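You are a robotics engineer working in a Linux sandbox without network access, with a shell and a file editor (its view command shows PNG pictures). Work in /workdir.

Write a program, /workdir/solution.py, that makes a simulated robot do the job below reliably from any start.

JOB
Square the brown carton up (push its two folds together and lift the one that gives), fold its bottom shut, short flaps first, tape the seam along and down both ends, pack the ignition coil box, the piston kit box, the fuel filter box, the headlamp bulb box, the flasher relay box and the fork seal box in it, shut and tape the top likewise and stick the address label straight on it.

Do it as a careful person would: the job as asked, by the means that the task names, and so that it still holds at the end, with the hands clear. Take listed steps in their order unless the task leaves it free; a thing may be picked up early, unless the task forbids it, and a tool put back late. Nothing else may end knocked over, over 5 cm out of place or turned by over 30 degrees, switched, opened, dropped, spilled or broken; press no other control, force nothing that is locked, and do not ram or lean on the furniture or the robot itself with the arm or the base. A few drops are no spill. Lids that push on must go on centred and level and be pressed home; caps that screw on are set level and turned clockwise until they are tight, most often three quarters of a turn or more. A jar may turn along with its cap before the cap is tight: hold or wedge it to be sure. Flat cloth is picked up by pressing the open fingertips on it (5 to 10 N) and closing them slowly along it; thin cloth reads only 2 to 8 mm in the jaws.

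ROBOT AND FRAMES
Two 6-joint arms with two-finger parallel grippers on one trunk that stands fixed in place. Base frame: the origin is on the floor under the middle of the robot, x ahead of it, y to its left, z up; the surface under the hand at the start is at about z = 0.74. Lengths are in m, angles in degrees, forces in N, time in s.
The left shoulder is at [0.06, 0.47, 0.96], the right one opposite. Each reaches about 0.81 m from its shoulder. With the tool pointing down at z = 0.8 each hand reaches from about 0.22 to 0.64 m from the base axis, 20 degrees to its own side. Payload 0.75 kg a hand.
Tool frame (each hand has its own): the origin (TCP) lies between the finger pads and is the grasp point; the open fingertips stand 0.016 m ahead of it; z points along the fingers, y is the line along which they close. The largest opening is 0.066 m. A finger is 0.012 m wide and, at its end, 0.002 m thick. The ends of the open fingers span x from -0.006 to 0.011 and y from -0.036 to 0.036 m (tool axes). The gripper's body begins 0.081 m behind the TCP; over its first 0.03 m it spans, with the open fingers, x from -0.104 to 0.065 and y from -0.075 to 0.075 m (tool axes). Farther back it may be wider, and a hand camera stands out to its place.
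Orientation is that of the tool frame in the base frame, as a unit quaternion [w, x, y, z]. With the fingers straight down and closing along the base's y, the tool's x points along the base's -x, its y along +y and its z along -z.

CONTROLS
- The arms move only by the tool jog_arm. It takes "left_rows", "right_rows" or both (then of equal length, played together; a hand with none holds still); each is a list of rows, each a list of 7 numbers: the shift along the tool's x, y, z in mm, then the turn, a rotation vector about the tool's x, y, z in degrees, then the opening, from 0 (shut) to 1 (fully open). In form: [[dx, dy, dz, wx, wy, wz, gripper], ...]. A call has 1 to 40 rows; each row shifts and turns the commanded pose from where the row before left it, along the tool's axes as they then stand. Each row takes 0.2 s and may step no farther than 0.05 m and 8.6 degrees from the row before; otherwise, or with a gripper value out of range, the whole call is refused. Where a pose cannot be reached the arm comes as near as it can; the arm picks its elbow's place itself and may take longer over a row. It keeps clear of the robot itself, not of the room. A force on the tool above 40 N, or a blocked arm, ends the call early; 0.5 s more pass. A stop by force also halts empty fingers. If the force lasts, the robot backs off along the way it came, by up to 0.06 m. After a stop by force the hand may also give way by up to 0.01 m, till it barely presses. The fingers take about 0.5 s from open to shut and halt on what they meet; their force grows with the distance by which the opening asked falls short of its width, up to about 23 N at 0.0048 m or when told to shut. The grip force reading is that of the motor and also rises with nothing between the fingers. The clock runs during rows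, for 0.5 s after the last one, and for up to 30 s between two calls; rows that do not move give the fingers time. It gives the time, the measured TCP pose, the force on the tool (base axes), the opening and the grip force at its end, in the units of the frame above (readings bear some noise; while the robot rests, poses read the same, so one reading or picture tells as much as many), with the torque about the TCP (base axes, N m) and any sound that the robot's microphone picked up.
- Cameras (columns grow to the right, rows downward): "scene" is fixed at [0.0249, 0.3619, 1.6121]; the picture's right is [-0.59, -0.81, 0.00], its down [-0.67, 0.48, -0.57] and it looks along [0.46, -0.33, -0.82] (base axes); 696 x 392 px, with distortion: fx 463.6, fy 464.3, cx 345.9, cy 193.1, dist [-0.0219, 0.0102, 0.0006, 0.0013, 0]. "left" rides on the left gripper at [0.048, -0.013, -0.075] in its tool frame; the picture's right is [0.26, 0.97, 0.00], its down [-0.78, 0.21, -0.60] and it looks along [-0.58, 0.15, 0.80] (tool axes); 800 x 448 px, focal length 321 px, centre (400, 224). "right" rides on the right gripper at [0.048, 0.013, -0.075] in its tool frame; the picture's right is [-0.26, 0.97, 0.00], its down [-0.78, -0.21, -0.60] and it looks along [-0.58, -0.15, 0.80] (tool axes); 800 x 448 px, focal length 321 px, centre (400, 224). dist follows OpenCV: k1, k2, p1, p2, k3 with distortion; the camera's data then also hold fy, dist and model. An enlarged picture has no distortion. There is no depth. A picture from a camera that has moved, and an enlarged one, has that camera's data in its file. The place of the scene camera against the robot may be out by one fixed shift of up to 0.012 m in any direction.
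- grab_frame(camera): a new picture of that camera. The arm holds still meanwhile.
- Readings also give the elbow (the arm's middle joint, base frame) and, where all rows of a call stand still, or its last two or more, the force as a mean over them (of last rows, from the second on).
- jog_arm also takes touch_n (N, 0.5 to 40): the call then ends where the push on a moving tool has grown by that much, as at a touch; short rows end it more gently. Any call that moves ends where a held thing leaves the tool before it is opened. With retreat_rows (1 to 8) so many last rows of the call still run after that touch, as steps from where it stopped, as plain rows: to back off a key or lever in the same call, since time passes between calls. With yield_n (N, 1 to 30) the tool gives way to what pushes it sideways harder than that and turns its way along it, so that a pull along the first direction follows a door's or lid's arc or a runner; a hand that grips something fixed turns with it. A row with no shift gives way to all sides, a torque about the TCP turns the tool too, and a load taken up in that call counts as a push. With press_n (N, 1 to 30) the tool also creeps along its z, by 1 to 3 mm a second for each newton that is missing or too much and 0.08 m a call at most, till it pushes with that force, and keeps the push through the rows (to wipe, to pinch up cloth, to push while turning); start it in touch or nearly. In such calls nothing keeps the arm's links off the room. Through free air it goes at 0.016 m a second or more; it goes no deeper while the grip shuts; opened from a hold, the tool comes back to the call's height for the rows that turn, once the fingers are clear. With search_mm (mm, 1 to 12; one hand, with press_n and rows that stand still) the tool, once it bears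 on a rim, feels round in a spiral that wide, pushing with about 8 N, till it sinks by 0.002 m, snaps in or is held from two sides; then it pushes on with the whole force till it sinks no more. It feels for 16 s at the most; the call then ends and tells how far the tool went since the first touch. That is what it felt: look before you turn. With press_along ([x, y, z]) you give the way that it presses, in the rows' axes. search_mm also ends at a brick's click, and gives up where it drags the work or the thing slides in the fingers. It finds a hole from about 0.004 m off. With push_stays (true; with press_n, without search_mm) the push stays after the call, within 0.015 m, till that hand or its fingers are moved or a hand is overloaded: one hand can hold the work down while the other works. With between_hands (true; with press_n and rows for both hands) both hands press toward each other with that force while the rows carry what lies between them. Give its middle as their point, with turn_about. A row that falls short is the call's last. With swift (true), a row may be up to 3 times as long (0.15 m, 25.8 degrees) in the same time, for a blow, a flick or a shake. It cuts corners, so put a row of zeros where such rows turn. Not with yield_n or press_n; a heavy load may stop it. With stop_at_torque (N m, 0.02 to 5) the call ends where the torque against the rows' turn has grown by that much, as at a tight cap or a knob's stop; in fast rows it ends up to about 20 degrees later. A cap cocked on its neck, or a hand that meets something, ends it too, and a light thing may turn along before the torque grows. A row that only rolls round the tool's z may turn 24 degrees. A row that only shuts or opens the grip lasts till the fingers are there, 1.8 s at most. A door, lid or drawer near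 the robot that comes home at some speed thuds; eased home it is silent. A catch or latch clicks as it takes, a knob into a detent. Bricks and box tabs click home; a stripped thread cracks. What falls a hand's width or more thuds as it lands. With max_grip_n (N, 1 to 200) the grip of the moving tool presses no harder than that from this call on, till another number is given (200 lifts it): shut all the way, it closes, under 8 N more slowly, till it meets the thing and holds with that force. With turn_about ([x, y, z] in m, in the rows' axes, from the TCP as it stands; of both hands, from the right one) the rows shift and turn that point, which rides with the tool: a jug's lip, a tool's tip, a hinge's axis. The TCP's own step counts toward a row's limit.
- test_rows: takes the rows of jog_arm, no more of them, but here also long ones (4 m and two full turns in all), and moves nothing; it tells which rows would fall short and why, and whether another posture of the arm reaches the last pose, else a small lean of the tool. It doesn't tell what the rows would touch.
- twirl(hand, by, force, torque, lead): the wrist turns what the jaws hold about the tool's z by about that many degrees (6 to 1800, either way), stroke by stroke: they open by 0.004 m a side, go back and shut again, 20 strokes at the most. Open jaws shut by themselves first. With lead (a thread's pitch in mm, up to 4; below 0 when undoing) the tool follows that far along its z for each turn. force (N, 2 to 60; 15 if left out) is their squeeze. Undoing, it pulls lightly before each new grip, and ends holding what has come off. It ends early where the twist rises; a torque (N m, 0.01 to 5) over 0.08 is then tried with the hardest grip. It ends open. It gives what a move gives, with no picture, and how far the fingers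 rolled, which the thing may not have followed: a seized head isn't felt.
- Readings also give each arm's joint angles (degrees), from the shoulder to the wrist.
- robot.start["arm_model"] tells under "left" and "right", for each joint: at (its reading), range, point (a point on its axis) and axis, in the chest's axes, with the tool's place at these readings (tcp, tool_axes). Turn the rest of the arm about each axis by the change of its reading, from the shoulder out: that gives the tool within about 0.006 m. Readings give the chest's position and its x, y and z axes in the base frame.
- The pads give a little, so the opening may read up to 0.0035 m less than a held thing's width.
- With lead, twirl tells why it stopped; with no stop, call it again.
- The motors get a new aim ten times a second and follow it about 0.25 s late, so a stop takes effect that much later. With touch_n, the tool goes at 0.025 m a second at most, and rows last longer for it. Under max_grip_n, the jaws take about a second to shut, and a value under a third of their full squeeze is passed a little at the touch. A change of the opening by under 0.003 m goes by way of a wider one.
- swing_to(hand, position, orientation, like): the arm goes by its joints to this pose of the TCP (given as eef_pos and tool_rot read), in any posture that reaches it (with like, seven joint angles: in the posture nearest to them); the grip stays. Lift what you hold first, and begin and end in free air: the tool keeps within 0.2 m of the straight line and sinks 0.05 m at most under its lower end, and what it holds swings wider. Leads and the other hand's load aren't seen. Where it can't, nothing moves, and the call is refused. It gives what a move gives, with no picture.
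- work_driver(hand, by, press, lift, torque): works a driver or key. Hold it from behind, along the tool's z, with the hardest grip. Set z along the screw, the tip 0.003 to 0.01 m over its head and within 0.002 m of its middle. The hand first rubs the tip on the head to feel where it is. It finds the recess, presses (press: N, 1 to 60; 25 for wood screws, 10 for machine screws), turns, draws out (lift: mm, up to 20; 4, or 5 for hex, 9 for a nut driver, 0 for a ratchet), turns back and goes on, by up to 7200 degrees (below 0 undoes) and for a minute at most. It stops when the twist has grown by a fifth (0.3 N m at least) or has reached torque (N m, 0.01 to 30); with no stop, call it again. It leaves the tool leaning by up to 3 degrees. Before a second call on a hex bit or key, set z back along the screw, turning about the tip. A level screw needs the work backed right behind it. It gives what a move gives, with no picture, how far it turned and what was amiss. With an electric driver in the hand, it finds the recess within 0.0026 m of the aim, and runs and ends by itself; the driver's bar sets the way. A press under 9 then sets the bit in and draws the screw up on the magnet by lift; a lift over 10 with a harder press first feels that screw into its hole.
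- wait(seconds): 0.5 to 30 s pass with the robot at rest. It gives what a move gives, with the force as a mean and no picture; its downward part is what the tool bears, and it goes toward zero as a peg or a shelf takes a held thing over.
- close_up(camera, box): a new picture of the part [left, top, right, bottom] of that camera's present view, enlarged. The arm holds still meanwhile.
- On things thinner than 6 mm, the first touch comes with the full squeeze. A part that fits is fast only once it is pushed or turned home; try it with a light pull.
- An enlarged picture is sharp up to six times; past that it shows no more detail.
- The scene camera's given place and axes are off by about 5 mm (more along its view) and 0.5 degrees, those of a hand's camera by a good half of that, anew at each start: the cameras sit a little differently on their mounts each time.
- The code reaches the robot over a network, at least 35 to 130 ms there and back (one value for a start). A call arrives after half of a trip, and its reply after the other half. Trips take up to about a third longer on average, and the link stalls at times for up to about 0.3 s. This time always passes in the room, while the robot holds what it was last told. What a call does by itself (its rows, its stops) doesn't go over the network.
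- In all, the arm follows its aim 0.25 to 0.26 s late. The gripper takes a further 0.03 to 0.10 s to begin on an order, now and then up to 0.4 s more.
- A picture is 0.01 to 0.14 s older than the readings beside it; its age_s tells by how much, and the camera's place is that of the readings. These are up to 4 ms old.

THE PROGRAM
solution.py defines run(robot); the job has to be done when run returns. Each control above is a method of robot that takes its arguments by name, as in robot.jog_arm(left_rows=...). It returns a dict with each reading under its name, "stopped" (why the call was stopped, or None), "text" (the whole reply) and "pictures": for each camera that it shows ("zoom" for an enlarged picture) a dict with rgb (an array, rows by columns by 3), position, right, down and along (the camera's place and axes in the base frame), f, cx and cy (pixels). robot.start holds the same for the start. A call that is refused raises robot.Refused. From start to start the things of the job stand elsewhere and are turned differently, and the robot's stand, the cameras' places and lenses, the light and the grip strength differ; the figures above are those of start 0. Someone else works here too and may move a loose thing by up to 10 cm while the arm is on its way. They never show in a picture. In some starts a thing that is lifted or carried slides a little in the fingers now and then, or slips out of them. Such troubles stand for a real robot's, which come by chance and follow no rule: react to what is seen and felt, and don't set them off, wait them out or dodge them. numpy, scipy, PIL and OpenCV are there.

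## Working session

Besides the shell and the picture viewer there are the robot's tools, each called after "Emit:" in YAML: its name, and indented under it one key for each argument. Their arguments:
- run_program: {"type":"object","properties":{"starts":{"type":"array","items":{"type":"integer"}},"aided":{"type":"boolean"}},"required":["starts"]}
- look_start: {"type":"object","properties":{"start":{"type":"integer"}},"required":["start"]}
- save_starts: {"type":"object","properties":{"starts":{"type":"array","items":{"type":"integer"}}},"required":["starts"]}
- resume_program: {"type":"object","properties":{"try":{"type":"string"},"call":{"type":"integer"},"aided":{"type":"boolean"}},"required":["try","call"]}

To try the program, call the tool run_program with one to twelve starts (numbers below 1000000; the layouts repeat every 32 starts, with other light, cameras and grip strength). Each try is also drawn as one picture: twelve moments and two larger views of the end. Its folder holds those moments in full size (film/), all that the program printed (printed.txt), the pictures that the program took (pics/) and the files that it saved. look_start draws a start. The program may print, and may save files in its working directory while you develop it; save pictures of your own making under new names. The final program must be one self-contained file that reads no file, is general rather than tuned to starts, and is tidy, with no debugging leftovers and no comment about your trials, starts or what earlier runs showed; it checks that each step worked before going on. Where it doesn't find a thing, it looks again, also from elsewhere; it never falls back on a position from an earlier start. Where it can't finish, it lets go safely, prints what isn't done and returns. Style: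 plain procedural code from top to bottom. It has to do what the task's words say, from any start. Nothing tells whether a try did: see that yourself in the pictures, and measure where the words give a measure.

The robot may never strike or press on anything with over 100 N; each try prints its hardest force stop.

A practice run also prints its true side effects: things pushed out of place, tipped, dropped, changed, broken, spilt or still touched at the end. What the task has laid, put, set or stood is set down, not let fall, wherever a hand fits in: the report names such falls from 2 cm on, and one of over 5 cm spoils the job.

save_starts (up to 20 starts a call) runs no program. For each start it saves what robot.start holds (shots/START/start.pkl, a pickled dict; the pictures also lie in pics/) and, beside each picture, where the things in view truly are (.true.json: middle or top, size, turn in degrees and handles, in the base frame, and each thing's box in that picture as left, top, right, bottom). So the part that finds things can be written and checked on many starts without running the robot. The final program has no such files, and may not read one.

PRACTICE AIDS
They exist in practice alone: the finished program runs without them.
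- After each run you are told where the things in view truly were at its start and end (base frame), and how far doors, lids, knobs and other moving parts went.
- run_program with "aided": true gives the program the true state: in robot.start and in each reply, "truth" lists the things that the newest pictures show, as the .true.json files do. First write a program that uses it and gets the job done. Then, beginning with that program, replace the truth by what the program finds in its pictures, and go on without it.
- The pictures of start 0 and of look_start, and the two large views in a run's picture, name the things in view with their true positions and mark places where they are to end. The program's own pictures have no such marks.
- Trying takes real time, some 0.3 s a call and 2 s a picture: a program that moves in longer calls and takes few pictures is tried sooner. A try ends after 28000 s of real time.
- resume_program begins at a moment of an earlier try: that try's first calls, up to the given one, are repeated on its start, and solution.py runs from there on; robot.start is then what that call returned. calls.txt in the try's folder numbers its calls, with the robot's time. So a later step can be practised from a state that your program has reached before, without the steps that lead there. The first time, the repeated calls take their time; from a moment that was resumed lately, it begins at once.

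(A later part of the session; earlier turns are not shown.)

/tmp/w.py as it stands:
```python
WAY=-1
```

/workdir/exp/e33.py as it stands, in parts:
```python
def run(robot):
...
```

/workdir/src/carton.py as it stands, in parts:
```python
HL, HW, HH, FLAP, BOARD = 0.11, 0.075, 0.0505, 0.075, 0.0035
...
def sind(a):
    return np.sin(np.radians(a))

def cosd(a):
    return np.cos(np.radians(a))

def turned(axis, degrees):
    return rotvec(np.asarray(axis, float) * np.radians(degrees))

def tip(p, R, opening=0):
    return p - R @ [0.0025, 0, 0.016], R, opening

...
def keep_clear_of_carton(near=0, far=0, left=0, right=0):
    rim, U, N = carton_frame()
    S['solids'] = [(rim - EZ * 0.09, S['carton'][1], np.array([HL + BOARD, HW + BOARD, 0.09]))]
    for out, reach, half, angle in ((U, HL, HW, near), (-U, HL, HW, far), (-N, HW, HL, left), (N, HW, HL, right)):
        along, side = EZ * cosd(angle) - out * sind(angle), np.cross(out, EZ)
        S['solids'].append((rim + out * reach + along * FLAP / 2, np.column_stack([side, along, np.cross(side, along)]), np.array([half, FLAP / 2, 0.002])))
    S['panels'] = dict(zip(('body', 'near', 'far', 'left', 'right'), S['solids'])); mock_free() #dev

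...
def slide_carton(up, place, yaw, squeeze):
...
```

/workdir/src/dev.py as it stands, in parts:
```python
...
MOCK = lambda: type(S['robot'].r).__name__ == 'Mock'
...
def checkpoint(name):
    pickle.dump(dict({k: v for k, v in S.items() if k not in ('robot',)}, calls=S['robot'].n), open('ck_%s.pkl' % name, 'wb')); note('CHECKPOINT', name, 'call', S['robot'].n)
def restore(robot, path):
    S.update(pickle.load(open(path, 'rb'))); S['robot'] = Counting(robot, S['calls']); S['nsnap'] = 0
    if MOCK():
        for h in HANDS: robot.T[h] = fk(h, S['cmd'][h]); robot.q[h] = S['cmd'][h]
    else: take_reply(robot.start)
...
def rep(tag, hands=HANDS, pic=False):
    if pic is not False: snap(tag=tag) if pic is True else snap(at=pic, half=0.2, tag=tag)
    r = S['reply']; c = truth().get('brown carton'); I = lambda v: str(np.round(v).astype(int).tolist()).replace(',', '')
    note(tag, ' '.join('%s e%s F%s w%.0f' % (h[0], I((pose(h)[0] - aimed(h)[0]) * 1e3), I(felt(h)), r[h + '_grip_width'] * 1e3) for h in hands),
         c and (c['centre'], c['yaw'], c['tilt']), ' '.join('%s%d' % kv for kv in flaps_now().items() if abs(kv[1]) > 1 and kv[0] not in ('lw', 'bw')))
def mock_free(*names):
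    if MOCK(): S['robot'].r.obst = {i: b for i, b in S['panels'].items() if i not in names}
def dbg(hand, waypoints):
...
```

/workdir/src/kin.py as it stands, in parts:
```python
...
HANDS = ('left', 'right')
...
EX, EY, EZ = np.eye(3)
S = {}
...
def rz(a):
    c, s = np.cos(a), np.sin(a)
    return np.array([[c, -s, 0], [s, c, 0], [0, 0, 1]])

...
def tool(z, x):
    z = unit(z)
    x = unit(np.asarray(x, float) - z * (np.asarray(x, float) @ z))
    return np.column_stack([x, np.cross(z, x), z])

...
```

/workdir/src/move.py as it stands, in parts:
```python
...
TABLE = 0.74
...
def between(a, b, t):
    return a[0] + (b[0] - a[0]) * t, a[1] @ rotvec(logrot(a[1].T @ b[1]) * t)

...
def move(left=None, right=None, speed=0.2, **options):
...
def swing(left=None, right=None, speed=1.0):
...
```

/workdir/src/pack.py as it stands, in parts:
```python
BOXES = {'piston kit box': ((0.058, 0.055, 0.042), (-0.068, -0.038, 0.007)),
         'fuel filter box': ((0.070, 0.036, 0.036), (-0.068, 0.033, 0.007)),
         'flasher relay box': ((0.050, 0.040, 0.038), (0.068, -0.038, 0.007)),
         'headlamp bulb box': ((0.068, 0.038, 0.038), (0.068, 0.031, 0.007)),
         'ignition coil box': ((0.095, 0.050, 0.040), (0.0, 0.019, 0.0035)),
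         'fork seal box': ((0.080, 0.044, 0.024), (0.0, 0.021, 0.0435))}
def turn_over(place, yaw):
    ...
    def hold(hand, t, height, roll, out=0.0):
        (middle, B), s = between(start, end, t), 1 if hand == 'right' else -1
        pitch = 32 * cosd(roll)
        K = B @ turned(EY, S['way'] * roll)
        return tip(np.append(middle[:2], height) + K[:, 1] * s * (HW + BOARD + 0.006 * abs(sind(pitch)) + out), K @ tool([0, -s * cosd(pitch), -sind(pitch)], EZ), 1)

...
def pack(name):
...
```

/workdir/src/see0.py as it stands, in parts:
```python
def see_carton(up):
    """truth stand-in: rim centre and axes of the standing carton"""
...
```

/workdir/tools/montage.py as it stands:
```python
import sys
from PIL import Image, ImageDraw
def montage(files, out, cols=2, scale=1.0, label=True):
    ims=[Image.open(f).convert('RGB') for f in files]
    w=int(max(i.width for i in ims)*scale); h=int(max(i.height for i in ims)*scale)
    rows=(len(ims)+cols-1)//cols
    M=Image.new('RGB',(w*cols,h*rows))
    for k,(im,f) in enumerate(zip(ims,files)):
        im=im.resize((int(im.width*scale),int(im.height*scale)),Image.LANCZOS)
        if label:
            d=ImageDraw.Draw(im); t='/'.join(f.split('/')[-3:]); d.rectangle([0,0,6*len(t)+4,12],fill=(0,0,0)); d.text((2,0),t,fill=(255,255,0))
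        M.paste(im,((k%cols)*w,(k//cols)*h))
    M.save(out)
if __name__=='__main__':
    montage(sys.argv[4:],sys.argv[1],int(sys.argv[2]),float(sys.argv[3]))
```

```bash
cd /workdir; cat src/tape.py src/pack.py exp/e33.py; cat tools/mk.sh tools/m.sh
```

```text
def carry_gun(held):
    roller, G = S['gun'] = held
    S['contact']['right'] = roller
    S['weight']['right'] = (4.5, roller + G @ [-0.11, 0.045, 0])
    S['load']['right'] = np.array([(*(roller + G @ [a, b, 0]), r) for a, b, r in
                                   ((0, 0.005, 0.03), (-0.105, 0.062, 0.06), (-0.05, 0.02, 0.03), (-0.24, 0.04, 0.02), (-0.28, 0.04, 0.02))])

def carry_nothing(hand):
    S['contact'][hand], S['weight'][hand], S['load'][hand] = np.array([0.0025, 0, 0.016]), (0.0, np.zeros(3)), np.zeros((0, 4))

def about_the_nose(droop, in_jaws, lift=0.0):
    handle, G = S['gun place']
    return handle + G @ NOSE + G @ turned(EY, droop) @ (in_jaws - NOSE) + EZ * lift, tool(-EZ, G[:, 0])

def take_gun():
    S['gun place'] = see_gun()
    in_jaws = np.array([0.044, 0, -0.005])
    swing(right=(*about_the_nose(0, in_jaws, 0.1), 1))
    move(right=(*about_the_nose(0, in_jaws), 0.65), speed=0.1)
    grip(right=0, rows=7, max_grip_n=9)
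    rep('light grip') #dev
    move(right=[about_the_nose(a, in_jaws) for a in np.linspace(0, 52, 7)], speed=0.08)
    gun_in_hand(); rep('drooped ' + S['inhand']) #dev
    grip(right=0, rows=4, max_grip_n=200)
    move(right=about_the_nose(52, in_jaws, 0.06), speed=0.08)
    carry_gun(gun_in_hand())
    note(S['inhand']) #dev

def put_gun_back():
    roller, held = S['gun']
    droop = np.degrees(np.arctan2(held[2, 0], held[0, 0]))
    in_jaws = ROLLER - held.T @ roller
    swing(right=about_the_nose(droop, in_jaws, 0.06), speed=0.7)
    move(right=about_the_nose(droop, in_jaws, 0.004), speed=0.08)
    carry_nothing('right')
    move(right=[about_the_nose(a, in_jaws) for a in np.linspace(droop, 8, 6)], speed=0.06)
    move(right=about_the_nose(0, in_jaws, -0.004), speed=0.02, touch_n=6)
    grip(right=0.65, rows=4)
    move(right=about_the_nose(0, in_jaws, 0.1), speed=0.1)
    rep('gun back', pic=True); show('gun') #dev

def gun_at(u, z, tilt):
    rim, U, N = carton_frame()
    f, w = -EZ * cosd(tilt) - U * sind(tilt), -U * cosd(tilt) + EZ * sind(tilt)
    R = np.column_stack([f, w, np.cross(f, w)]) @ S['gun'][1].T
    return rim + U * u + EZ * (z + BOARD) - R @ S['gun'][0], R

def roll(u, z, tilt, along=0.0, down=0.0, speed=0.03):
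    move(right=gun_at(u, z, tilt), speed=speed, push={'right': carton_frame()[1] * along - EZ * down})
    rim, B = S['carton']; p = rim + B @ [u, 0, z + BOARD]; snap(at=rim + B @ [u * 0.5, 0, 0.06], half=0.17); r, G = gun_in_hand(False); q, R = pose('right'); c = truth().get('brown carton') #dev
    note('u%.0f z%.0f t%d' % (u * 1e3, z * 1e3, tilt), 'true', ((q + R @ r - p) @ B * 1e3).round().astype(int), 'rigid', ((q + R @ S['gun'][0] - p) @ B * 1e3).round().astype(int), 'felt', (felt('right') @ B).round(1), S['inhand'], c and (c['centre'], c['yaw'])) #dev

def tape_seam(up):
    see_carton(up)
    end, r, leg, wall, press = HL + BOARD, ROLLER_RADIUS, 0.05, 5.5, 7
    x = end + r
    swing(right=[gun_at(-end - 0.045, 0.01, -12), gun_at(0, 0, 0), gun_at(end, 0, 55)], speed=0.7)
    carry_gun(gun_in_hand())
    roll(-x - 0.02, -leg, -25, speed=0.1)
    roll(-x, -leg, -25, 1)
    roll(-x, -leg, -25, wall)
    roll(-x, 0.0, -25, wall)
    roll(-x, 0.002, -25, 1.5)
    roll(-x + 0.006, 0.010, -25, 1.6)
    roll(-end + 0.005, r, -22, 1.2)
    roll(-end + 0.016, r, -20, 1.2, 2)
    roll(-end + 0.03, r, -15, 1, press)
    roll(-0.005, r, 0, 1, press)
    across, aside = holding(70, 50, 0.6, -0.02), holding(10, 32, 0, -0.05)
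    move(left=[shifted(across, EZ * 0.02), shifted(aside, EZ * 0.02), shifted(aside, EZ * 0.004)], speed=0.1)
    move(left=aside, speed=0.04, push={'left': -EZ * 15})
    see_carton(up)
    checkpoint('aside%d' % up) #dev
    tape_near_end(up)

def tape_near_end(up):
    end, r, leg, wall, press = HL + BOARD, ROLLER_RADIUS, 0.05, 5, 7
    x = end + r
    roll(0.05, r, 20, 0, press)
    roll(end - 0.02, r, 40, 0, press)
    roll(end - 0.005, r, 50, 0, press)
    roll(end - 0.002, r, 52, 0, 2)
    roll(end + 0.008, 0.008, 55, 0, 1)
    roll(x + 0.001, -0.003, 57, 0, 1)
    roll(x + 0.001, -0.011, 60, 0, 1)
    roll(x, -0.012, 60, -wall)
    roll(x, -leg, 60, -wall)
    checkpoint('leg%d' % up) #dev
    for tilt in (53, 46, 40):
        roll(x, -leg, tilt, -wall)
    roll(x + 0.015, -leg, 40)
    move(right=[gun_at(x + 0.02, -0.02, 35), shifted(gun_at(x + 0.015, 0.04, 25), carton_frame()[2] * 0.06), shifted(gun_at(0.08, 0.05, 15), carton_frame()[2] * 0.14)], speed=0.08)

BOXES = {'piston kit box': ((0.058, 0.055, 0.042), (-0.068, -0.038, 0.007)),
         'fuel filter box': ((0.070, 0.036, 0.036), (-0.068, 0.033, 0.007)),
         'flasher relay box': ((0.050, 0.040, 0.038), (0.068, -0.038, 0.007)),
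         'headlamp bulb box': ((0.068, 0.038, 0.038), (0.068, 0.031, 0.007)),
         'ignition coil box': ((0.095, 0.050, 0.040), (0.0, 0.019, 0.0035)),
         'fork seal box': ((0.080, 0.044, 0.024), (0.0, 0.021, 0.0435))}

def turn_over(place, yaw):
    see_carton(-1)
    rim, B = S['carton']
    start, end = (rim - EZ * 0.07, B), (np.append(place, TABLE + BOARD + 0.07), rz(np.radians(yaw)))

    def hold(hand, t, height, roll, out=0.0):
        (middle, B), s = between(start, end, t), 1 if hand == 'right' else -1
        pitch = 32 * cosd(roll)
        K = B @ turned(EY, S['way'] * roll)
        return tip(np.append(middle[:2], height) + K[:, 1] * s * (HW + BOARD + 0.006 * abs(sind(pitch)) + out), K @ tool([0, -s * cosd(pitch), -sind(pitch)], EZ), 1)

    S.setdefault('way', 1)
    stages = [(0, start[0][2], 0), (0, 0.91, 0)] + [(roll / 180, 0.91, roll) for roll in range(15, 181, 15)] + [(1, end[0][2] - 0.001, 180)]
    keep_clear_of_carton(90, 90, 90, 90)
    for hand in HANDS:
        swing(**{hand: [hold(hand, 0, start[0][2] + 0.03, 0, 0.03)] + [hold(hand, *stage) for stage in stages]})
    mock_free('near', 'far', 'left', 'right', 'body') #dev
    move(**{h: [hold(h, *stages[0], 0.015), hold(h, *stages[0], 0.003)] for h in HANDS}, speed=0.06)
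    for part, speed in ((stages[:1], 0.02), (stages[1:2], 0.08), (stages[2:8], 0.1), (stages[8:14], 0.1), (stages[14:], 0.06)):
        squeeze = between(start, end, part[-1][0])[1][:, 1] * 7
        move(**{h: [hold(h, *stage) for stage in part] for h in HANDS}, speed=speed, push={'left': squeeze, 'right': -squeeze})
        rep('flip', pic=True) #dev
    S['carton'] = (np.append(place, TABLE + BOARD + 2 * HH), end[1])
    move(**{h: [hold(h, *stages[-1], 0.0), hold(h, *stages[-1], 0.015), hold(h, 1, 0.87, 180, 0.03)] for h in HANDS}, speed=0.06)
    keep_clear_of_carton()
    swing(right=(np.array([0.28, -0.3, 1.0]), tool(-EZ, -EX), 1))
    rep('flipped', pic=True) #dev

def pack(name):
    (length, width, height), (u, n, floor) = BOXES[name]
    side, tilt, lean = np.sign(n), 20 * np.sign(u), 25
    in_hand = np.array([abs(n) - 0.025, 0, height / 2 + 0.002])
    jaws = tool([-sind(lean), 0, -cosd(lean)], EX)
    holding_box = lambda middle, axes, opening=0: (middle + axes @ in_hand, axes @ jaws, opening)
    see_carton(1)
    rim, B = S['carton']
    keep_clear_of_carton()
    middle, yaw = see_box(name)
    axes = max((rz(yaw), rz(yaw + np.pi)), key=lambda a: a[:, 0] @ (-B[:, 1] * side - EX * 0.9))
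    wide, loose = min(1, (width + 0.02) / MAX_OPENING), min(1, (width + 0.007) / MAX_OPENING)
    swing(left=[holding_box(middle + EZ * 0.07, axes, wide), holding_box(middle, axes)])
    move(left=holding_box(middle, axes, wide), speed=0.08)
    grip(left=0, rows=4)
    move(left=holding_box(middle + EZ * 0.07, axes), speed=0.12)
    rep('lifted', ['left']) #dev
    S['load']['left'] = np.array([(*(jaws.T @ (np.array([a, 0, 0]) - in_hand)), 0.03) for a in (-length / 2 + 0.02, length / 2 - 0.02)])

    def inside(u, n, z, tilt):
        return holding_box(np.append(rim[:2], TABLE + z) + B @ [u, n, 0], B @ turned(EY, -tilt) @ rz(-side * np.pi / 2))

    low = floor + height / 2 * cosd(tilt) + width / 2 * abs(sind(tilt))
    u -= np.sign(u) * (height / 2 * abs(sind(tilt)) + width / 2 * (1 - cosd(tilt)))
    way_in = [inside(0.04, 0, 0.225, -20), inside(0.02, n * 0.5, 0.165, -10), inside(u * 0.4, n, 0.12, tilt * 0.5), inside(u, n, max(low + 0.015, 0.075), tilt), inside(u, n, low + 0.002, tilt)]
    swing(left=way_in, speed=0.8)
    move(left=way_in[1:-1], speed=0.1)
    rep('in', ['left']) #dev
    move(left=way_in[-1], speed=0.04)
    rep('down', ['left'], pic=rim); show(name) #dev
    grip(left=loose, rows=4)
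    S['load']['left'] = np.zeros((0, 4))
    move(left=[(*w[:2], loose) for w in way_in[-2::-1]], speed=0.12)
    rep('out', ['left'], pic=rim) #dev
    t = truth().get(name); t and note('   ', name, ((A(*t['centre']) - rim) @ B * 1e3).round(), t['yaw'], t['tilt']) #dev
def run(robot):
    restore(robot, '/workdir/runs/058_start3/ck_leg-1.pkl')
    end, r, leg, wall = HL + BOARD, ROLLER_RADIUS, 0.05, 5; x = end + r
    for tilt in (53, 46, 40): roll(x, -leg, tilt, -wall)
    roll(x + 0.015, -leg, 40)
    move(right=[gun_at(x + 0.02, -0.02, 35), shifted(gun_at(x + 0.015, 0.04, 25), carton_frame()[2] * 0.06), shifted(gun_at(0.08, 0.05, 15), carton_frame()[2] * 0.14)], speed=0.08)
    move(left=shifted(aimed('left'), EZ * 0.04)); put_gun_back(); checkpoint('taped')
    S['way'] = WAY
    turn_over([0.38, 0.015], 138); checkpoint('flipped')
    for name in BOXES: pack(name)
    checkpoint('packed')
    slide_carton(1, [0.39, -0.05], 147, 6); checkpoint('slid')
#!/bin/bash
cd /workdir; cat src/kin.py src/geom.py src/move.py src/dev.py src/carton.py ${SEE:-src/see0.py} $(ls src/open.py src/shut.py src/tape.py src/pack.py src/label.py 2>/dev/null) "$@" > solution.py; python3 -c "import ast;ast.parse(open('solution.py').read())"
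#!/bin/bash
for s in "$@"; do python3 /workdir/tools/mock.py $s 2>&1 | grep -E "WARN|mock ok|Error|test line" | awk '/^WARN/{k=$0; sub(/^WARN call [0-9]+ /,"",k); sub(/\|.*/,"",k); gsub(/[-0-9]/,"",k); if(seen[k]++>=2) next} {print}' | cut -c1-420; done
```

```bash
cd /workdir; python3 - <<'E'
import re
s=open('src/pack.py').read()
old=s[s.index("    def hold(hand"):s.index("    stages = ")]
new='''    def hold(hand, t, height, roll, out=0.0):
        (middle, B), s = between(start, end, t), 1 if hand == 'right' else -1
        roll += S['skew'][hand]
        pitch = 32 * cosd(roll)
        K = B @ turned(EY, S['way'] * roll)
        return tip(np.append(middle[:2], height) + K[:, 1] * s * (HW + BOARD + 0.006 * abs(sind(pitch)) + out), K @ tool([0, -s * cosd(pitch), -sind(pitch)], EZ), 1)

'''
s=s.replace(old,new)
s=s.replace("    for hand in HANDS:\n        swing(**{hand: [hold(hand, 0, start","    for hand in HANDS: MOCK() and dbg(hand, [hold(hand, *stage) for stage in stages[::2]]) #dev\n    for hand in HANDS:\n        swing(**{hand: [hold(hand, 0, start")
open('src/pack.py','w').write(s)
s=open('exp/e33.py').read()
s=s.replace("S['way'] = WAY","S['way'] = WAY; S['skew'] = SKEW")
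open('exp/e33.py','w').write(s)
E
for w in 1 -1; do echo "WAY=$w; SKEW={'left':0,'right':20}" > /tmp/w.py; tools/mk.sh /tmp/w.py exp/e33.py; tools/m.sh 3 | grep -v 'table\|q5'; done
```

```text
test line left [[-32 60 -41 -58 84 -71] [-31 48 -28 -62 78 -56] [-29 47 -15 -80 76 -14] [-27 58 -28 -86 92 16] [-28 78 -69 -85 110 25] None None None]
test line left [[-32 60 -41 122 -84 109] [-31 48 -28 118 -78 124] [-29 47 -15 100 -76 166] [-27 58 -28 94 -92 196] [-28 78 -69 95 -110 205] None None None]
test line right [[60 19 50 24 -42 147] [65 10 49 40 -43 122] [65 22 50 28 -68 106] [55 26 50 1 -76 85] [48 19 47 -20 -57 65] [53 10 42 -19 -27 41] [65 11 36 52 -21 -45] [70 31 34 46 -42 -43]]
test line right [[60 19 50 -156 42 -33] [65 10 49 -140 43 -58] [65 22 50 -152 68 -74] [55 26 50 -179 76 -95] [48 19 47 -200 57 -115] [53 10 42 -199 27 -139] [65 11 36 -128 21 -225] [70 31 34 -134 42 -223]]
Error Trouble('left hand cannot reach [0.445 0.057 0.911] [[-0.69, 0.7, -0.17], [0.14, -0.11, -0.98], [-0.71, -0.7, -0.02]] [-27.  72. -57. -84. 107.  26.]') [('turn_over', 'move(**{h: [hold(h, *stage) for stage in part] for h in HANDS}, speed='), ('joint_path', "raise Trouble('%s hand cannot reach %s %s %s' % (hand, np.round(p, 3),")]
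test line left [[-32 60 -41 -58 84 -71] [-32 68 -67 -59 102 -100] None None None None None None]
test line left [[-32 60 -41 122 -84 109] [-32 68 -67 121 -102 80] None None None None None None]
test line right [[44 19 49 -27 -42 -146] [41 10 49 -39 -43 -122] [46 22 51 -20 -68 -109] [61 26 49 13 -76 -88] [71 21 43 42 -59 -74] [69 13 38 58 -35 -65] [61 10 37 29 -17 -17] [57 29 39 -3 -40 24]]
test line right [[44 19 49 153 42 34] [41 10 49 141 43 58] [46 22 51 160 68 71] [61 26 49 193 76 92] [71 21 43 222 59 106] [69 13 38 238 35 115] [61 10 37 209 17 163] [57 29 39 177 40 204]]
Error Trouble('left hand cannot reach [0.444 0.033 0.915] [[-0.07, -0.58, 0.81], [-0.75, 0.57, 0.34], [-0.66, -0.58, -0.47]] None') [('turn_over', 'move(**{h: [hold(h, *stage) for stage in part] for h in HANDS}, speed='), ('joint_path', "raise Trouble('%s hand cannot reach %s %s %s' % (hand, np.round(p, 3),")]
```

```bash
cd /workdir; python3 - <<'E'
s=open('src/pack.py').read()
old=s[s.index("def turn_over"):s.index("def pack(")]
new='''def turn_over(place, yaw):
    see_carton(-1)
    rim, B = S['carton']
    start, end = (rim - EZ * 0.07, B), (np.append(place, TABLE + BOARD + 0.069), rz(np.radians(yaw)))
    aloft = (np.array([0.385, -0.02, 0.93]), rz(np.radians(160)))

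    def hold(hand, carton, roll, pitch, out=0.0, lift=0.0):
        s = 1 if hand == 'right' else -1
        K = carton[1] @ turned(EY, roll + 20 * (s > 0))
        return tip(carton[0] + EZ * lift + K[:, 1] * s * (HW + BOARD + 0.006 * abs(sind(pitch)) + out), K @ tool([0, -s * cosd(pitch), -sind(pitch)], EZ), 1)

    parts = [([(start, 0, 32)], 0.02), ([((start[0] + EZ * 0.04, B), 0, 25), (aloft, 0, 0)], 0.08), ([(aloft, roll, 0) for roll in range(30, 181, 30)], 0.1),
             ([((end[0] + EZ * 0.06, end[1]), 180, -25), ((end[0] + EZ * 0.015, end[1]), 180, -32)], 0.08), ([(end, 180, -32)], 0.03)]
    stages = [stage for part, _ in parts for stage in part]
    keep_clear_of_carton(90, 90, 90, 90)
    for hand in HANDS: MOCK() and dbg(hand, [hold(hand, *stage) for stage in stages]) #dev
    for hand in HANDS:
        swing(**{hand: [hold(hand, *stages[0], 0.03, 0.03)] + [hold(hand, *stage) for stage in stages]})
    mock_free('near', 'far', 'left', 'right', 'body') #dev
    move(**{h: [hold(h, *stages[0], 0.015), hold(h, *stages[0], 0.003)] for h in HANDS}, speed=0.06)
    for part, speed in parts:
        squeeze = part[-1][0][1][:, 1] * 7
        move(**{h: [hold(h, *stage) for stage in part] for h in HANDS}, speed=speed, push={'left': squeeze, 'right': -squeeze})
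        rep('flip', pic=True) #dev
    S['carton'] = (np.append(place, TABLE + BOARD + 2 * HH), end[1])
    move(**{h: [hold(h, *stages[-1]), hold(h, *stages[-1], 0.015), hold(h, *stages[-1], 0.03, 0.06)] for h in HANDS}, speed=0.06)
    keep_clear_of_carton()
    swing(right=(np.array([0.28, -0.3, 1.0]), tool(-EZ, -EX), 1))
    rep('flipped', pic=True) #dev

'''
s=s.replace(old,new)
open('src/pack.py','w').write(s)
s=open('exp/e33.py').read()
s=s.replace("    S['way'] = WAY; S['skew'] = SKEW\n","")
open('exp/e33.py','w').write(s)
E
tools/mk.sh exp/e33.py; tools/m.sh 3 | grep -v 'q5'
```

```text
test line left [[-32 60 -41 -58 84 -71] [-31 59 -42 -64 88 -72] [-27 45 -3 -94 85 -47] [-27 45 -3 -94 85 -18] [-27 45 -3 -94 85 12] [-27 45 -3 -94 85 42] [-27 45 -3 -94 85 72] [-27 45 -3 -94 85 102] [-27 44 -3 -94 85 132] [-26 57 -35 -61 94 116] [-28 58 -34 -55 89 118] [-28 60 -34 -55 88 119]]
test line left [[-32 60 -41 122 -84 109] [-31 59 -42 116 -88 108] [-27 45 -3 86 -85 133] [-27 45 -3 86 -85 162] [-27 45 -3 86 -85 192] [-27 45 -3 86 -85 222] [-27 45 -3 86 -85 252] [-27 45 -3 86 -85 282] [-27 44 -3 86 -85 312] [-26 57 -35 119 -94 296] [-28 58 -34 125 -89 298] [-28 60 -34 125 -88 299]]
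test line right [[60 18 49 27 -39 145] [59 13 51 20 -42 149] [38 24 45 -34 -73 171] [37 24 45 -34 -73 142] [37 24 45 -35 -72 112] [37 24 45 -35 -72 82] [37 24 45 -34 -72 52] [38 23 45 -34 -72 22] [38 23 45 -34 -72 -8] [70 22 37 45 -42 -45] [70 27 34 52 -38 -49] [70 30 33 49 -40 -46]]
test line right [[60 18 49 -153 39 -35] [59 13 51 -160 42 -31] [38 24 45 -214 73 -9] [37 24 45 -214 73 -38] [37 24 45 -215 72 -68] [37 24 45 -215 72 -98] [37 24 45 -214 72 -128] [38 23 45 -214 72 -158] [38 23 45 -214 72 -188] [70 22 37 -135 42 -225] [70 27 34 -128 38 -229] [70 30 33 -131 40 -226]]
WARN call 30 {'left body': -1} | pack move(left=way_in[1:-1], speed=0.1)
WARN call 31 {'left body': -21, 'left left': -5} | pack move(left=way_in[-1], speed=0.04)
WARN call 32 {'left body': -21, 'left left': -5} | pack grip(left=loose, rows=4)
WARN call 33 {'left body': -8, 'left far': 0} | pack move(left=[(*w[:2], loose) for w in way_in[-2::-1]], speed=0.12)
WARN call 39 {'left body': -3} | pack move(left=way_in[1:-1], speed=0.1)
WARN call 40 {'left body': -21, 'left left': 0, 'left right': -7} | pack move(left=way_in[-1], speed=0.04)
WARN call 41 {'left body': -21, 'left left': 0, 'left right': -7} | pack grip(left=loose, rows=4)
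WARN call 52 {'left body': -10, 'left right': 0} | pack move(left=[(*w[:2], loose) for w in way_in[-2::-1]], speed=0.12)
WARN call 59 {'left body': -21, 'left right': -8} | pack move(left=way_in[-1], speed=0.04)
mock ok, t=231
```

```bash
cd /workdir; sed -i 's/roll + 20 \* (s > 0)/roll + 28 * (s > 0)/' src/pack.py; tools/mk.sh exp/e33.py; tools/m.sh 3 | grep -v 'q5\|test line\|body'
```

```text
mock ok, t=232
```

Emit:
resume_program:
  try: "058_start3"
  call: 157
  aided: true

```text
start 3: the program crashed; ended at 327 s after 41 calls; force stops 0; side effects: none; picture: runs/059_start3/film.png
truly, at the start (base frame, m): brown carton middle [0.426, 0.034, 0.742], turned -91.0 degrees; ignition coil box middle [0.537, 0.35, 0.764], turned -94.0 degrees; brown carton inside top [0.382, 0.035, 0.818], turned -91.0 degrees; piston kit box middle [0.353, 0.382, 0.765], turned -92.0 degrees; fuel filter box middle [0.444, 0.37, 0.762], turned -99.0 degrees; headlamp bulb box middle [0.433, 0.26, 0.763], turned -93.0 degrees; flasher relay box middle [0.526, 0.241, 0.763], turned -100.0 degrees; fork seal box middle [0.342, 0.276, 0.756], turned -98.0 degrees; address label middle [0.415, -0.481, 0.815], turned -84.0 degrees; brown carton back bottom flap middle [0.334, -0.113, 0.751], turned to 0.0 degrees (shut 90.0, open 0.0); brown carton right bottom flap middle [0.337, -0.149, 0.744], turned to -0.0 degrees (shut 90.0, open 0.0); brown carton front bottom flap middle [0.338, 0.036, 0.742], turned to 0.0 degrees (shut 90.0, open 0.0); brown carton left bottom flap middle [0.342, 0.071, 0.748], turned to 0.0 degrees (shut 90.0, open 0.0); brown carton back wall middle [0.423, -0.116, 0.751], turned to 178.0 degrees (shut 90.0, open 0.0);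 order tray middle [0.438, 0.315, 0.746], turned -96.0 degrees; new pad pin middle [0.537, 0.508, 0.766], turned 35.0 degrees
truly, at the end (base frame, m): brown carton middle [0.423, 0.07, 0.792], turned -42.0 degrees; ignition coil box middle [0.537, 0.35, 0.764], turned -94.0 degrees; piston kit box middle [0.353, 0.382, 0.765], turned -92.0 degrees; fuel filter box middle [0.444, 0.37, 0.762], turned -99.0 degrees; headlamp bulb box middle [0.433, 0.26, 0.763], turned -93.0 degrees; flasher relay box middle [0.526, 0.241, 0.763], turned -100.0 degrees; fork seal box middle [0.342, 0.276, 0.756], turned -98.0 degrees; address label middle [0.415, -0.481, 0.815], turned -84.0 degrees; brown carton back wall middle [0.325, -0.049, 0.792], turned to 92.6 degrees (shut 90.0, open 0.0); brown carton back top flap middle [0.325, -0.049, 0.881], turned to -0.2 degrees (shut 90.0, open 0.0); brown carton front top flap middle [0.423, 0.069, 0.881], turned to 1.1 degrees (shut 90.0, open 0.0); brown carton back bottom flap middle [0.351, -0.02, 0.742], turned to 90.0 degrees (shut 90.0, open 0.0); brown carton front bottom flap middle [0.397, 0.041, 0.742], turned to 90.2 degrees (shut 90.0, open 0.0); brown carton right bottom flap middle [0.428, -0.04, 0.746], turned to 89.9 degrees (shut 90.0, open 0.0); brown carton left wall middle [0.291, 0.085, 0.792], turned to 87.4 degrees (shut 90.0, open 0.0); brown carton right wall middle [0.457, -0.064, 0.792], turned to 87.4 degrees (shut 90.0, open 0.0)
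truly, parts that move: brown carton back bottom flap turns from 90 (shut) to 0 (open) degrees: 0 at the start, 0 to 90.3 on the way, 90 at the end; brown carton right bottom flap turns from 90 (shut) to 0 (open) degrees: -0 at the start, -0 to 90 on the way, 89.9 at the end; brown carton front bottom flap turns from 90 (shut) to 0 (open) degrees: 0 at the start, 0 to 90.3 on the way, 90.2 at the end; brown carton left bottom flap turns from 90 (shut) to 0 (open) degrees: 0 at the start, 0 to 0 on the way, 0 at the end; brown carton back wall turns from 90 (shut) to 0 (open) degrees: 178 at the start, 92.5 to 178 on the way, 92.6 at the end; brown carton right wall turns from 90 (shut) to 0 (open) degrees: 87.4 at the start, 87.4 to 87.5 on the way, 87.4 at the end; brown carton right top flap turns from 90 (shut) to 0 (open) degrees: -0 at the start, -0 to -0 on the way, -0 at the end; brown carton front top flap turns from 90 (shut) to 0 (open) degrees: 0.8 at the start, 0.8 to 4 on the way, 1.1 at the end
Traceback (most recent call last):
  File "solution.py", line 754, in run
    turn_over([0.38, 0.015], 138); checkpoint('flipped')
    ~~~~~~~~~^^^^^^^^^^^^^^^^^^^^
  File "solution.py", line 533, in turn_over
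    move(**{h: [hold(h, *stages[-1]), hold(h, *stages[-1], 0.015), hold(h, *stages[-1], 0.03, 0.06)] for h in HANDS}, speed=0.06)
    ~~~~^^^^^^^^^^^^^^^^^^^^^^^^^^^^^^^^^^^^^^^^^^^^^^^^^^^^^^^^^^^^^^^^^^^^^^^^^^^^^^^^^^^^^^^^^^^^^^^^^^^^^^^^^^^^^^^^^^^^^^^^^
  File "solution.py", line 243, in move
    return play({h: joint_path(h, poses[h]) for h in goals}, grips, **options)
  File "solution.py", line 226, in play
    return play(rest, {h: [g[k]] * 5 + list(np.repeat(g[k + 1:], 2)) for h, g in grips.items()}, push, again=False, **options)
  File "solution.py", line 222, in play
    raise Trouble(S['stop'])
<run_path>.Trouble: right hand out of reach, approached as far as the arm can: row 1 (row 1: the arm would meet the robot's body; short by 0.003 m and 0.0 degrees)
```

```bash
cd /workdir; cut -c1-220 runs/059_start3/log.txt; ls runs/059_start3; python3 tools/montage.py view/a.png 3 0.6 runs/059_start3/s00[5-9]*.jpg runs/059_start3/s01*.jpg
```

```text
252 u126 z-50 t53 true [ 2  9 -7] rigid [-13  -4   5] felt [-3.9  2.4 -0.7] hh[-15  -3 -34] incl 46 pry -6 ([0.433, 0.01, 0.866], 143.0)
252 SOUND heard: snap
253 u126 z-50 t46 true [ 3 10 -7] rigid [-15  -5   4] felt [-3.8  2.7 -0.8] hh[-14  -4 -34] incl 46 pry -7 ([0.433, 0.01, 0.866], 143.0)
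255 u126 z-50 t40 true [ 4  9 -5] rigid [-14  -4   4] felt [-4.2  1.7 -1.8] hh[-14  -3 -33] incl 46 pry -7 ([0.433, 0.01, 0.866], 143.0)
256 u140 z-50 t40 true [12  6 -4] rigid [-3 -4  4] felt [-0.4  1.3 -1.9] hh[-13  -3 -34] incl 44 pry -6 ([0.433, 0.01, 0.866], 143.0)
280 stopped stopped in row 8 (right hand): the force on the tool changed by as much as was asked; the commanded pose now lies on the row's line, as far along as t
284 gun back l e[2 1 8] F[2 -4 -2] w0 r e[0 0 1] F[2 1 -6] w43 ([0.431, 0.007, 0.866], 143.0, 90) rb90 fb90 bb90 rw87
284    red tape gun {'centre': [0.419, -0.329, 0.769], 'yaw': -1.0, 'tilt': 0, 'foot_top_z': [0.74, 0.798], 'handles': [[0.326, -0.345, 0.769]]}
284 CHECKPOINT taped call 177
308 flip l e[-4 0 -3] F[-4 -5 -2] w66 r e[-1 -1 2] F[6 8 -4] w66 ([0.428, 0.005, 0.866], 143.0, 90) ft1 bb90 fb90 rb90 rw87
311 flip l e[-3 1 -4] F[-1 -8 -1] w66 r e[0 1 1] F[3 7 -1] w66 ([0.412, 0.052, 0.948], 160.0, 90) ft1 bb90 fb90 rb90 rw87
318 flip l e[-2 -2 0] F[-2 -6 -1] w66 r e[-1 -1 -1] F[3 8 -1] w66 ([0.405, 0.052, 0.907], -20.0, 89) ft1 bb90 fb90 rb90 rw87
321 flip l e[-2 -2 2] F[-5 -5 -2] w66 r e[0 1 0] F[2 1 0] w66 ([0.426, 0.073, 0.805], -42.0, 89) ft1 bb90 fb90 rb89 rw87
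322 flip l e[-1 -2 3] F[-4 -5 -2] w66 r e[1 1 1] F[3 3 0] w66 ([0.426, 0.074, 0.792], -42.0, 90) ft1 bb90 fb90 rb89 rw87
323 stopped right hand out of reach, approached as far as the arm can: row 3 (row 3: the arm would meet the robot's body; short by 0.008 m and 0.0 degrees)
325 stopped right hand out of reach, approached as far as the arm can: row 1 (row 1: the arm would meet the robot's body; short by 0.003 m and 0.0 degrees)
calls.txt
ck_taped.pkl
film
film.png
log.txt
pics
printed.txt
s001_.jpg
s002_.jpg
s003_.jpg
s004_.jpg
s005_gun_back.jpg
s006_.jpg
s007_flip.jpg
s008_flip.jpg
s009_flip.jpg
s010_flip.jpg
s011_flip.jpg
solution.py
```

View /workdir/view/a.png

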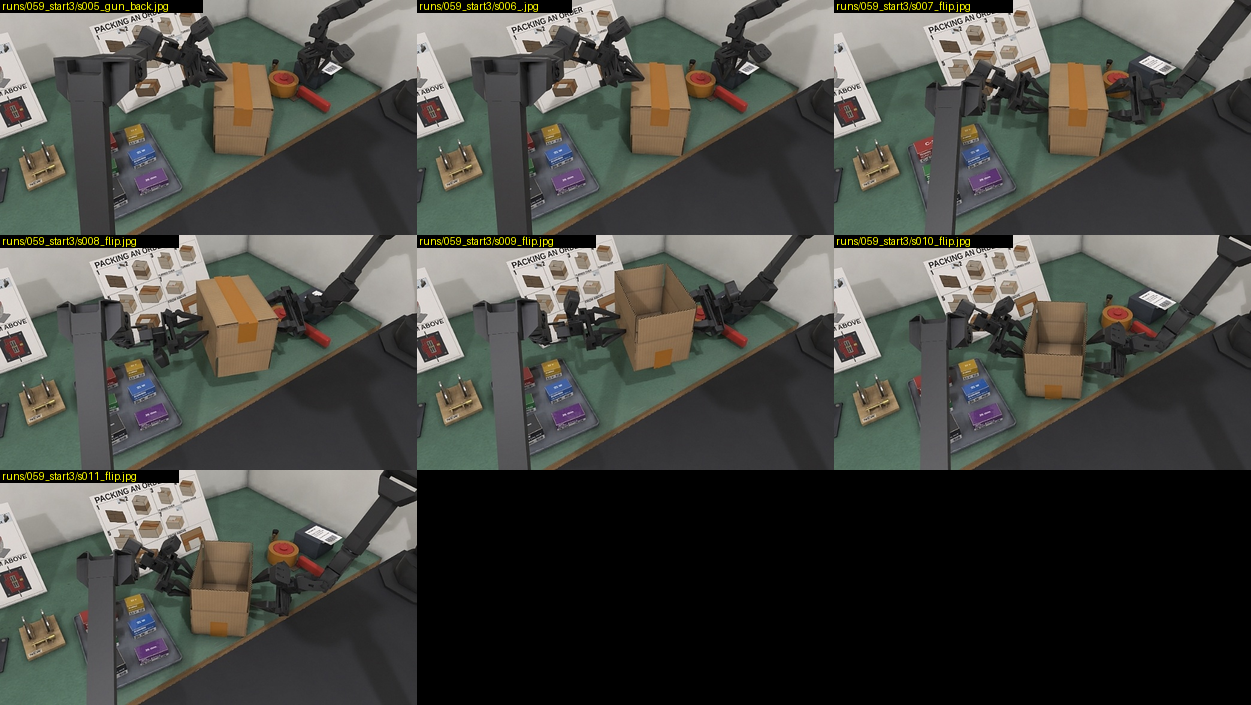

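```bash
cd /workdir
python3 - <<'E'
s=open('src/pack.py').read()
s=s.replace("hold(h, *stages[-1], 0.015), hold(h, *stages[-1], 0.03, 0.06)]","hold(h, *stages[-1], 0.008, 0.005), hold(h, *stages[-1], 0.02, 0.06)]")
open('src/pack.py','w').write(s)
open('exp/e34.py','w').write('''def run(robot):
    restore(robot, '/workdir/runs/059_start3/ck_taped.pkl')
    turn_over([0.39, 0.015], 138); checkpoint('flipped')
    for name in BOXES: pack(name)
    checkpoint('packed')
    slide_carton(1, [0.39, -0.05], 147, 6); checkpoint('slid')
''')
E
tools/mk.sh exp/e34.py; tools/m.sh 3 | grep -v 'q5\|test line\|body'
```

```text
mock ok, t=200
```

Emit:
resume_program:
  try: "059_start3"
  call: 177
  aided: true

```text
start 3: the program ran to its end; ended at 494 s after 107 calls; force stops 0; side effects: none; picture: runs/060_start3/film.png
truly, at the start (base frame, m): brown carton middle [0.426, 0.034, 0.742], turned -91.0 degrees; ignition coil box middle [0.537, 0.35, 0.764], turned -94.0 degrees; brown carton inside top [0.382, 0.035, 0.818], turned -91.0 degrees; piston kit box middle [0.353, 0.382, 0.765], turned -92.0 degrees; fuel filter box middle [0.444, 0.37, 0.762], turned -99.0 degrees; headlamp bulb box middle [0.433, 0.26, 0.763], turned -93.0 degrees; flasher relay box middle [0.526, 0.241, 0.763], turned -100.0 degrees; fork seal box middle [0.342, 0.276, 0.756], turned -98.0 degrees; address label middle [0.415, -0.481, 0.815], turned -84.0 degrees; brown carton back bottom flap middle [0.334, -0.113, 0.751], turned to 0.0 degrees (shut 90.0, open 0.0); brown carton right bottom flap middle [0.337, -0.149, 0.744], turned to -0.0 degrees (shut 90.0, open 0.0); brown carton front bottom flap middle [0.338, 0.036, 0.742], turned to 0.0 degrees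 (shut 90.0, open 0.0); brown carton left bottom flap middle [0.342, 0.071, 0.748], turned to 0.0 degrees (shut 90.0, open 0.0); brown carton back wall middle [0.423, -0.116, 0.751], turned to 178.0 degrees (shut 90.0, open 0.0); order tray middle [0.438, 0.315, 0.746], turned -96.0 degrees; new pad pin middle [0.537, 0.508, 0.766], turned 35.0 degrees
truly, at the end (base frame, m): brown carton middle [0.442, 0.035, 0.792], turned -36.0 degrees; piston kit box middle [0.476, -0.032, 0.768], turned -127.0 degrees; fuel filter box middle [0.43, -0.1, 0.765], turned -124.0 degrees; fork seal box middle [0.384, -0.047, 0.796], turned -127.0 degrees; address label middle [0.415, -0.481, 0.815], turned -84.0 degrees; brown carton right top flap middle [0.49, -0.095, 0.877], turned to -0.0 degrees (shut 90.0, open 0.0); brown carton left top flap middle [0.309, 0.036, 0.877], turned to 0.0 degrees (shut 90.0, open 0.0); brown carton right wall middle [0.49, -0.095, 0.792], turned to 87.4 degrees (shut 90.0, open 0.0); brown carton left wall middle [0.309, 0.036, 0.792], turned to 87.4 degrees (shut 90.0, open 0.0); brown carton right bottom flap middle [0.458, -0.074, 0.745], turned to 89.8 degrees (shut 90.0, open 0.0); brown carton back top flap middle [0.356, -0.094, 0.881], turned to -1.3 degrees (shut 90.0, open 0.0); brown carton back wall middle [0.357, -0.093, 0.792], turned to 92.6 degrees (shut 90.0, open 0.0); brown carton back bottom flap middle [0.379, -0.062, 0.742], turned to 90.0 degrees (shut 90.0, open 0.0); brown carton front top flap middle [0.442, 0.034, 0.881], turned to 0.8 degrees (shut 90.0, open 0.0); brown carton front bottom flap middle [0.42, 0.004, 0.742], turned to 90.1 degrees (shut 90.0, open 0.0); red tape gun middle [0.419, -0.329, 0.769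], turned -1.0 degrees
truly, parts that move: brown carton back bottom flap turns from 90 (shut) to 0 (open) degrees: 0 at the start, 0 to 90.2 on the way, 90 at the end; brown carton right bottom flap turns from 90 (shut) to 0 (open) degrees: -0 at the start, -0 to 90 on the way, 89.8 at the end; brown carton front bottom flap turns from 90 (shut) to 0 (open) degrees: 0 at the start, 0 to 90.3 on the way, 90.1 at the end; brown carton left bottom flap turns from 90 (shut) to 0 (open) degrees: 0 at the start, 0 to 89.9 on the way, 89.9 at the end; brown carton back wall turns from 90 (shut) to 0 (open) degrees: 178 at the start, 92.5 to 178 on the way, 92.6 at the end; brown carton right wall turns from 90 (shut) to 0 (open) degrees: 87.5 at the start, 87.4 to 87.5 on the way, 87.4 at the end; brown carton right top flap turns from 90 (shut) to 0 (open) degrees: -0 at the start, -0 to -0 on the way, -0 at the end; brown carton front top flap turns from 90 (shut) to 0 (open) degrees: 3.7 at the start, 0.8 to 3.7 on the way, 0.8 at the end
```

```bash
cd /workdir; cut -c1-170 runs/060_start3/log.txt | tail -n +6; python3 tools/montage.py view/a.png 4 0.45 runs/060_start3/s*down*.jpg runs/060_start3/s*_out*.jpg
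```

```text
329 flipped l e[1 1 2] F[1 -1 -2] w66 r e[0 0 -2] F[-2 -1 5] w66 ([0.433, 0.067, 0.792], -43.0, 90) ft1 fb90 rw87 rb89
329 CHECKPOINT flipped call 195
340 lifted l e[-2 -1 -3] F[0 1 3] w54 ([0.433, 0.067, 0.792], -43.0, 90) 
347 in l e[0 3 -2] F[1 -1 1] w54 ([0.433, 0.067, 0.792], -43.0, 90) rw87 ft1 rb89 fb90 bb90
348 down l e[2 2 5] F[0 0 -4] w54 ([0.434, 0.067, 0.792], -43.0, 90) rb89 rw87 fb90 bb90 ft1 lb89
348    piston kit box {'centre': [0.454, 0.001, 0.782], 'yaw': -133.0, 'tilt': 20, 'foot_top_z': [0.752, 0.811]}
353 out l e[-2 -1 1] F[1 0 0] w62 ([0.434, 0.067, 0.792], -43.0, 90) ft1 bb90 rw87
353     piston kit box [-64. -44. -75.] -133.0 0
364 lifted l e[-1 1 0] F[1 -1 -1] w35 ([0.434, 0.067, 0.792], -43.0, 90) ft1
370 in l e[-2 1 0] F[1 -2 -1] w35 ([0.434, 0.067, 0.792], -43.0, 90) rw87 rb89 bb90 fb90 ft1
372 down l e[-5 -5 14] F[4 -6 -12] w35 ([0.434, 0.067, 0.793], -43.0, 90) rw87 rb89 bb90 bt-2 fb90 ft1
372    fuel filter box {'centre': [0.401, -0.062, 0.786], 'yaw': -133.0, 'tilt': 20, 'foot_top_z': [0.762, 0.809]}
377 out l e[1 0 -2] F[-1 1 0] w43 ([0.434, 0.067, 0.792], -43.0, 90) ft1 bt-1 lb89 fb90
377     fuel filter box [-67.  40. -78.] -131.0 0
390 lifted l e[-1 2 1] F[2 -1 0] w38 ([0.434, 0.067, 0.792], -43.0, 90) ft1 fb90 lb89
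405 in l e[0 1 0] F[1 -1 1] w38 ([0.434, 0.067, 0.792], -43.0, 90) ft1 lb89 fb90 bb90 bt-1
407 down l e[3 -2 9] F[-1 2 -8] w38 ([0.434, 0.067, 0.792], -43.0, 90) fb90 bb90 ft1 rb89 bt-1
407    flasher relay box {'centre': [0.366, 0.072, 0.782], 'yaw': -132.0, 'tilt': 18, 'foot_top_z': [0.758, 0.807]}
412 out l e[-2 0 1] F[2 -1 -2] w47 ([0.434, 0.067, 0.792], -43.0, 90) bt-1 bb90 rw87
412     flasher relay box [ 63. -35. -77.] -132.0 0
422 lifted l e[-2 3 1] F[0 -1 -2] w36 ([0.434, 0.067, 0.792], -43.0, 90) fb90 bt-1
428 in l e[-2 0 0] F[1 -1 0] w36 ([0.434, 0.067, 0.792], -43.0, 90) bt-1 bb90 fb90 rb89
430 down l e[0 -4 8] F[-1 2 -5] w36 ([0.434, 0.066, 0.793], -43.0, 90) lb89 bb90 fb90 bt-1
430    headlamp bulb box {'centre': [0.315, 0.021, 0.781], 'yaw': -134.0, 'tilt': 19, 'foot_top_z': [0.756, 0.806]}
434 out l e[-2 1 0] F[0 0 0] w45 ([0.434, 0.067, 0.792], -43.0, 90) bt-1 lb89 fb90
434     headlamp bulb box [ 64.  39. -77.] -135.0 0
443 lifted l e[-3 2 -5] F[-1 0 4] w50 ([0.434, 0.067, 0.792], -43.0, 90) bt-1
448 in l e[-4 2 -2] F[0 1 2] w50 ([0.434, 0.067, 0.792], -43.0, 90) bt-1 bb90 fb90 lb89
450 down l e[-3 -1 3] F[0 0 -3] w50 ([0.434, 0.066, 0.793], -43.0, 90) bb90 fb90 lb89 rb89 bt-1 rw87
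450    ignition coil box {'centre': [0.367, -0.006, 0.768], 'yaw': -134.0, 'tilt': 0, 'foot_top_z': [0.748, 0.788]}
455 out l e[0 -2 0] F[0 1 0] w58 ([0.434, 0.067, 0.792], -43.0, 90) bt-1 lb89 bb90
455     ignition coil box [  3.  22. -79.] -134.0 0
463 lifted l e[-1 1 1] F[1 -1 -3] w42 ([0.434, 0.067, 0.792], -43.0, 90) lb89 fb90 bt-1
468 in l e[-2 -2 -1] F[1 -1 0] w42 ([0.434, 0.067, 0.792], -43.0, 90) bt-1 bb90 fb90 lb89 rb89
469 down l e[-2 -2 1] F[2 -2 -1] w42 ([0.434, 0.067, 0.792], -43.0, 90) bb90 bt-1 fb90 rb89 rw87
469    fork seal box {'centre': [0.366, -0.008, 0.796], 'yaw': -134.0, 'tilt': 0, 'foot_top_z': [0.784, 0.808]}
474 out l e[-1 0 0] F[0 0 0] w51 ([0.434, 0.067, 0.792], -43.0, 90) bt-1 bb90 fb90
474     fork seal box [  2.  24. -46.] -134.0 0
474 CHECKPOINT packed call 275
488 slide l e[-1 1 0] F[13 -17 -3] w66 r e[0 -1 0] F[-4 5 -3] w66 ([0.436, 0.067, 0.792], -46.0, 90) rw87 rb89 bt-1
490 slide l e[-2 1 -1] F[9 -10 2] w66 r e[-1 1 4] F[-5 4 -3] w66 ([0.438, 0.056, 0.792], -43.0, 90) rw87 rb89 bt-1
491 slide l e[-3 1 -3] F[8 -8 3] w66 r e[0 2 4] F[-5 3 -2] w66 ([0.441, 0.045, 0.792], -40.0, 90) rw87 rb89 bt-1 bb90
492 slide l e[-4 0 -3] F[8 -7 0] w66 r e[-1 1 4] F[-5 3 -4] w66 ([0.442, 0.035, 0.792], -36.0, 90) rw87 rb89 bt-1 bb90
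494 CHECKPOINT slid call 284
```

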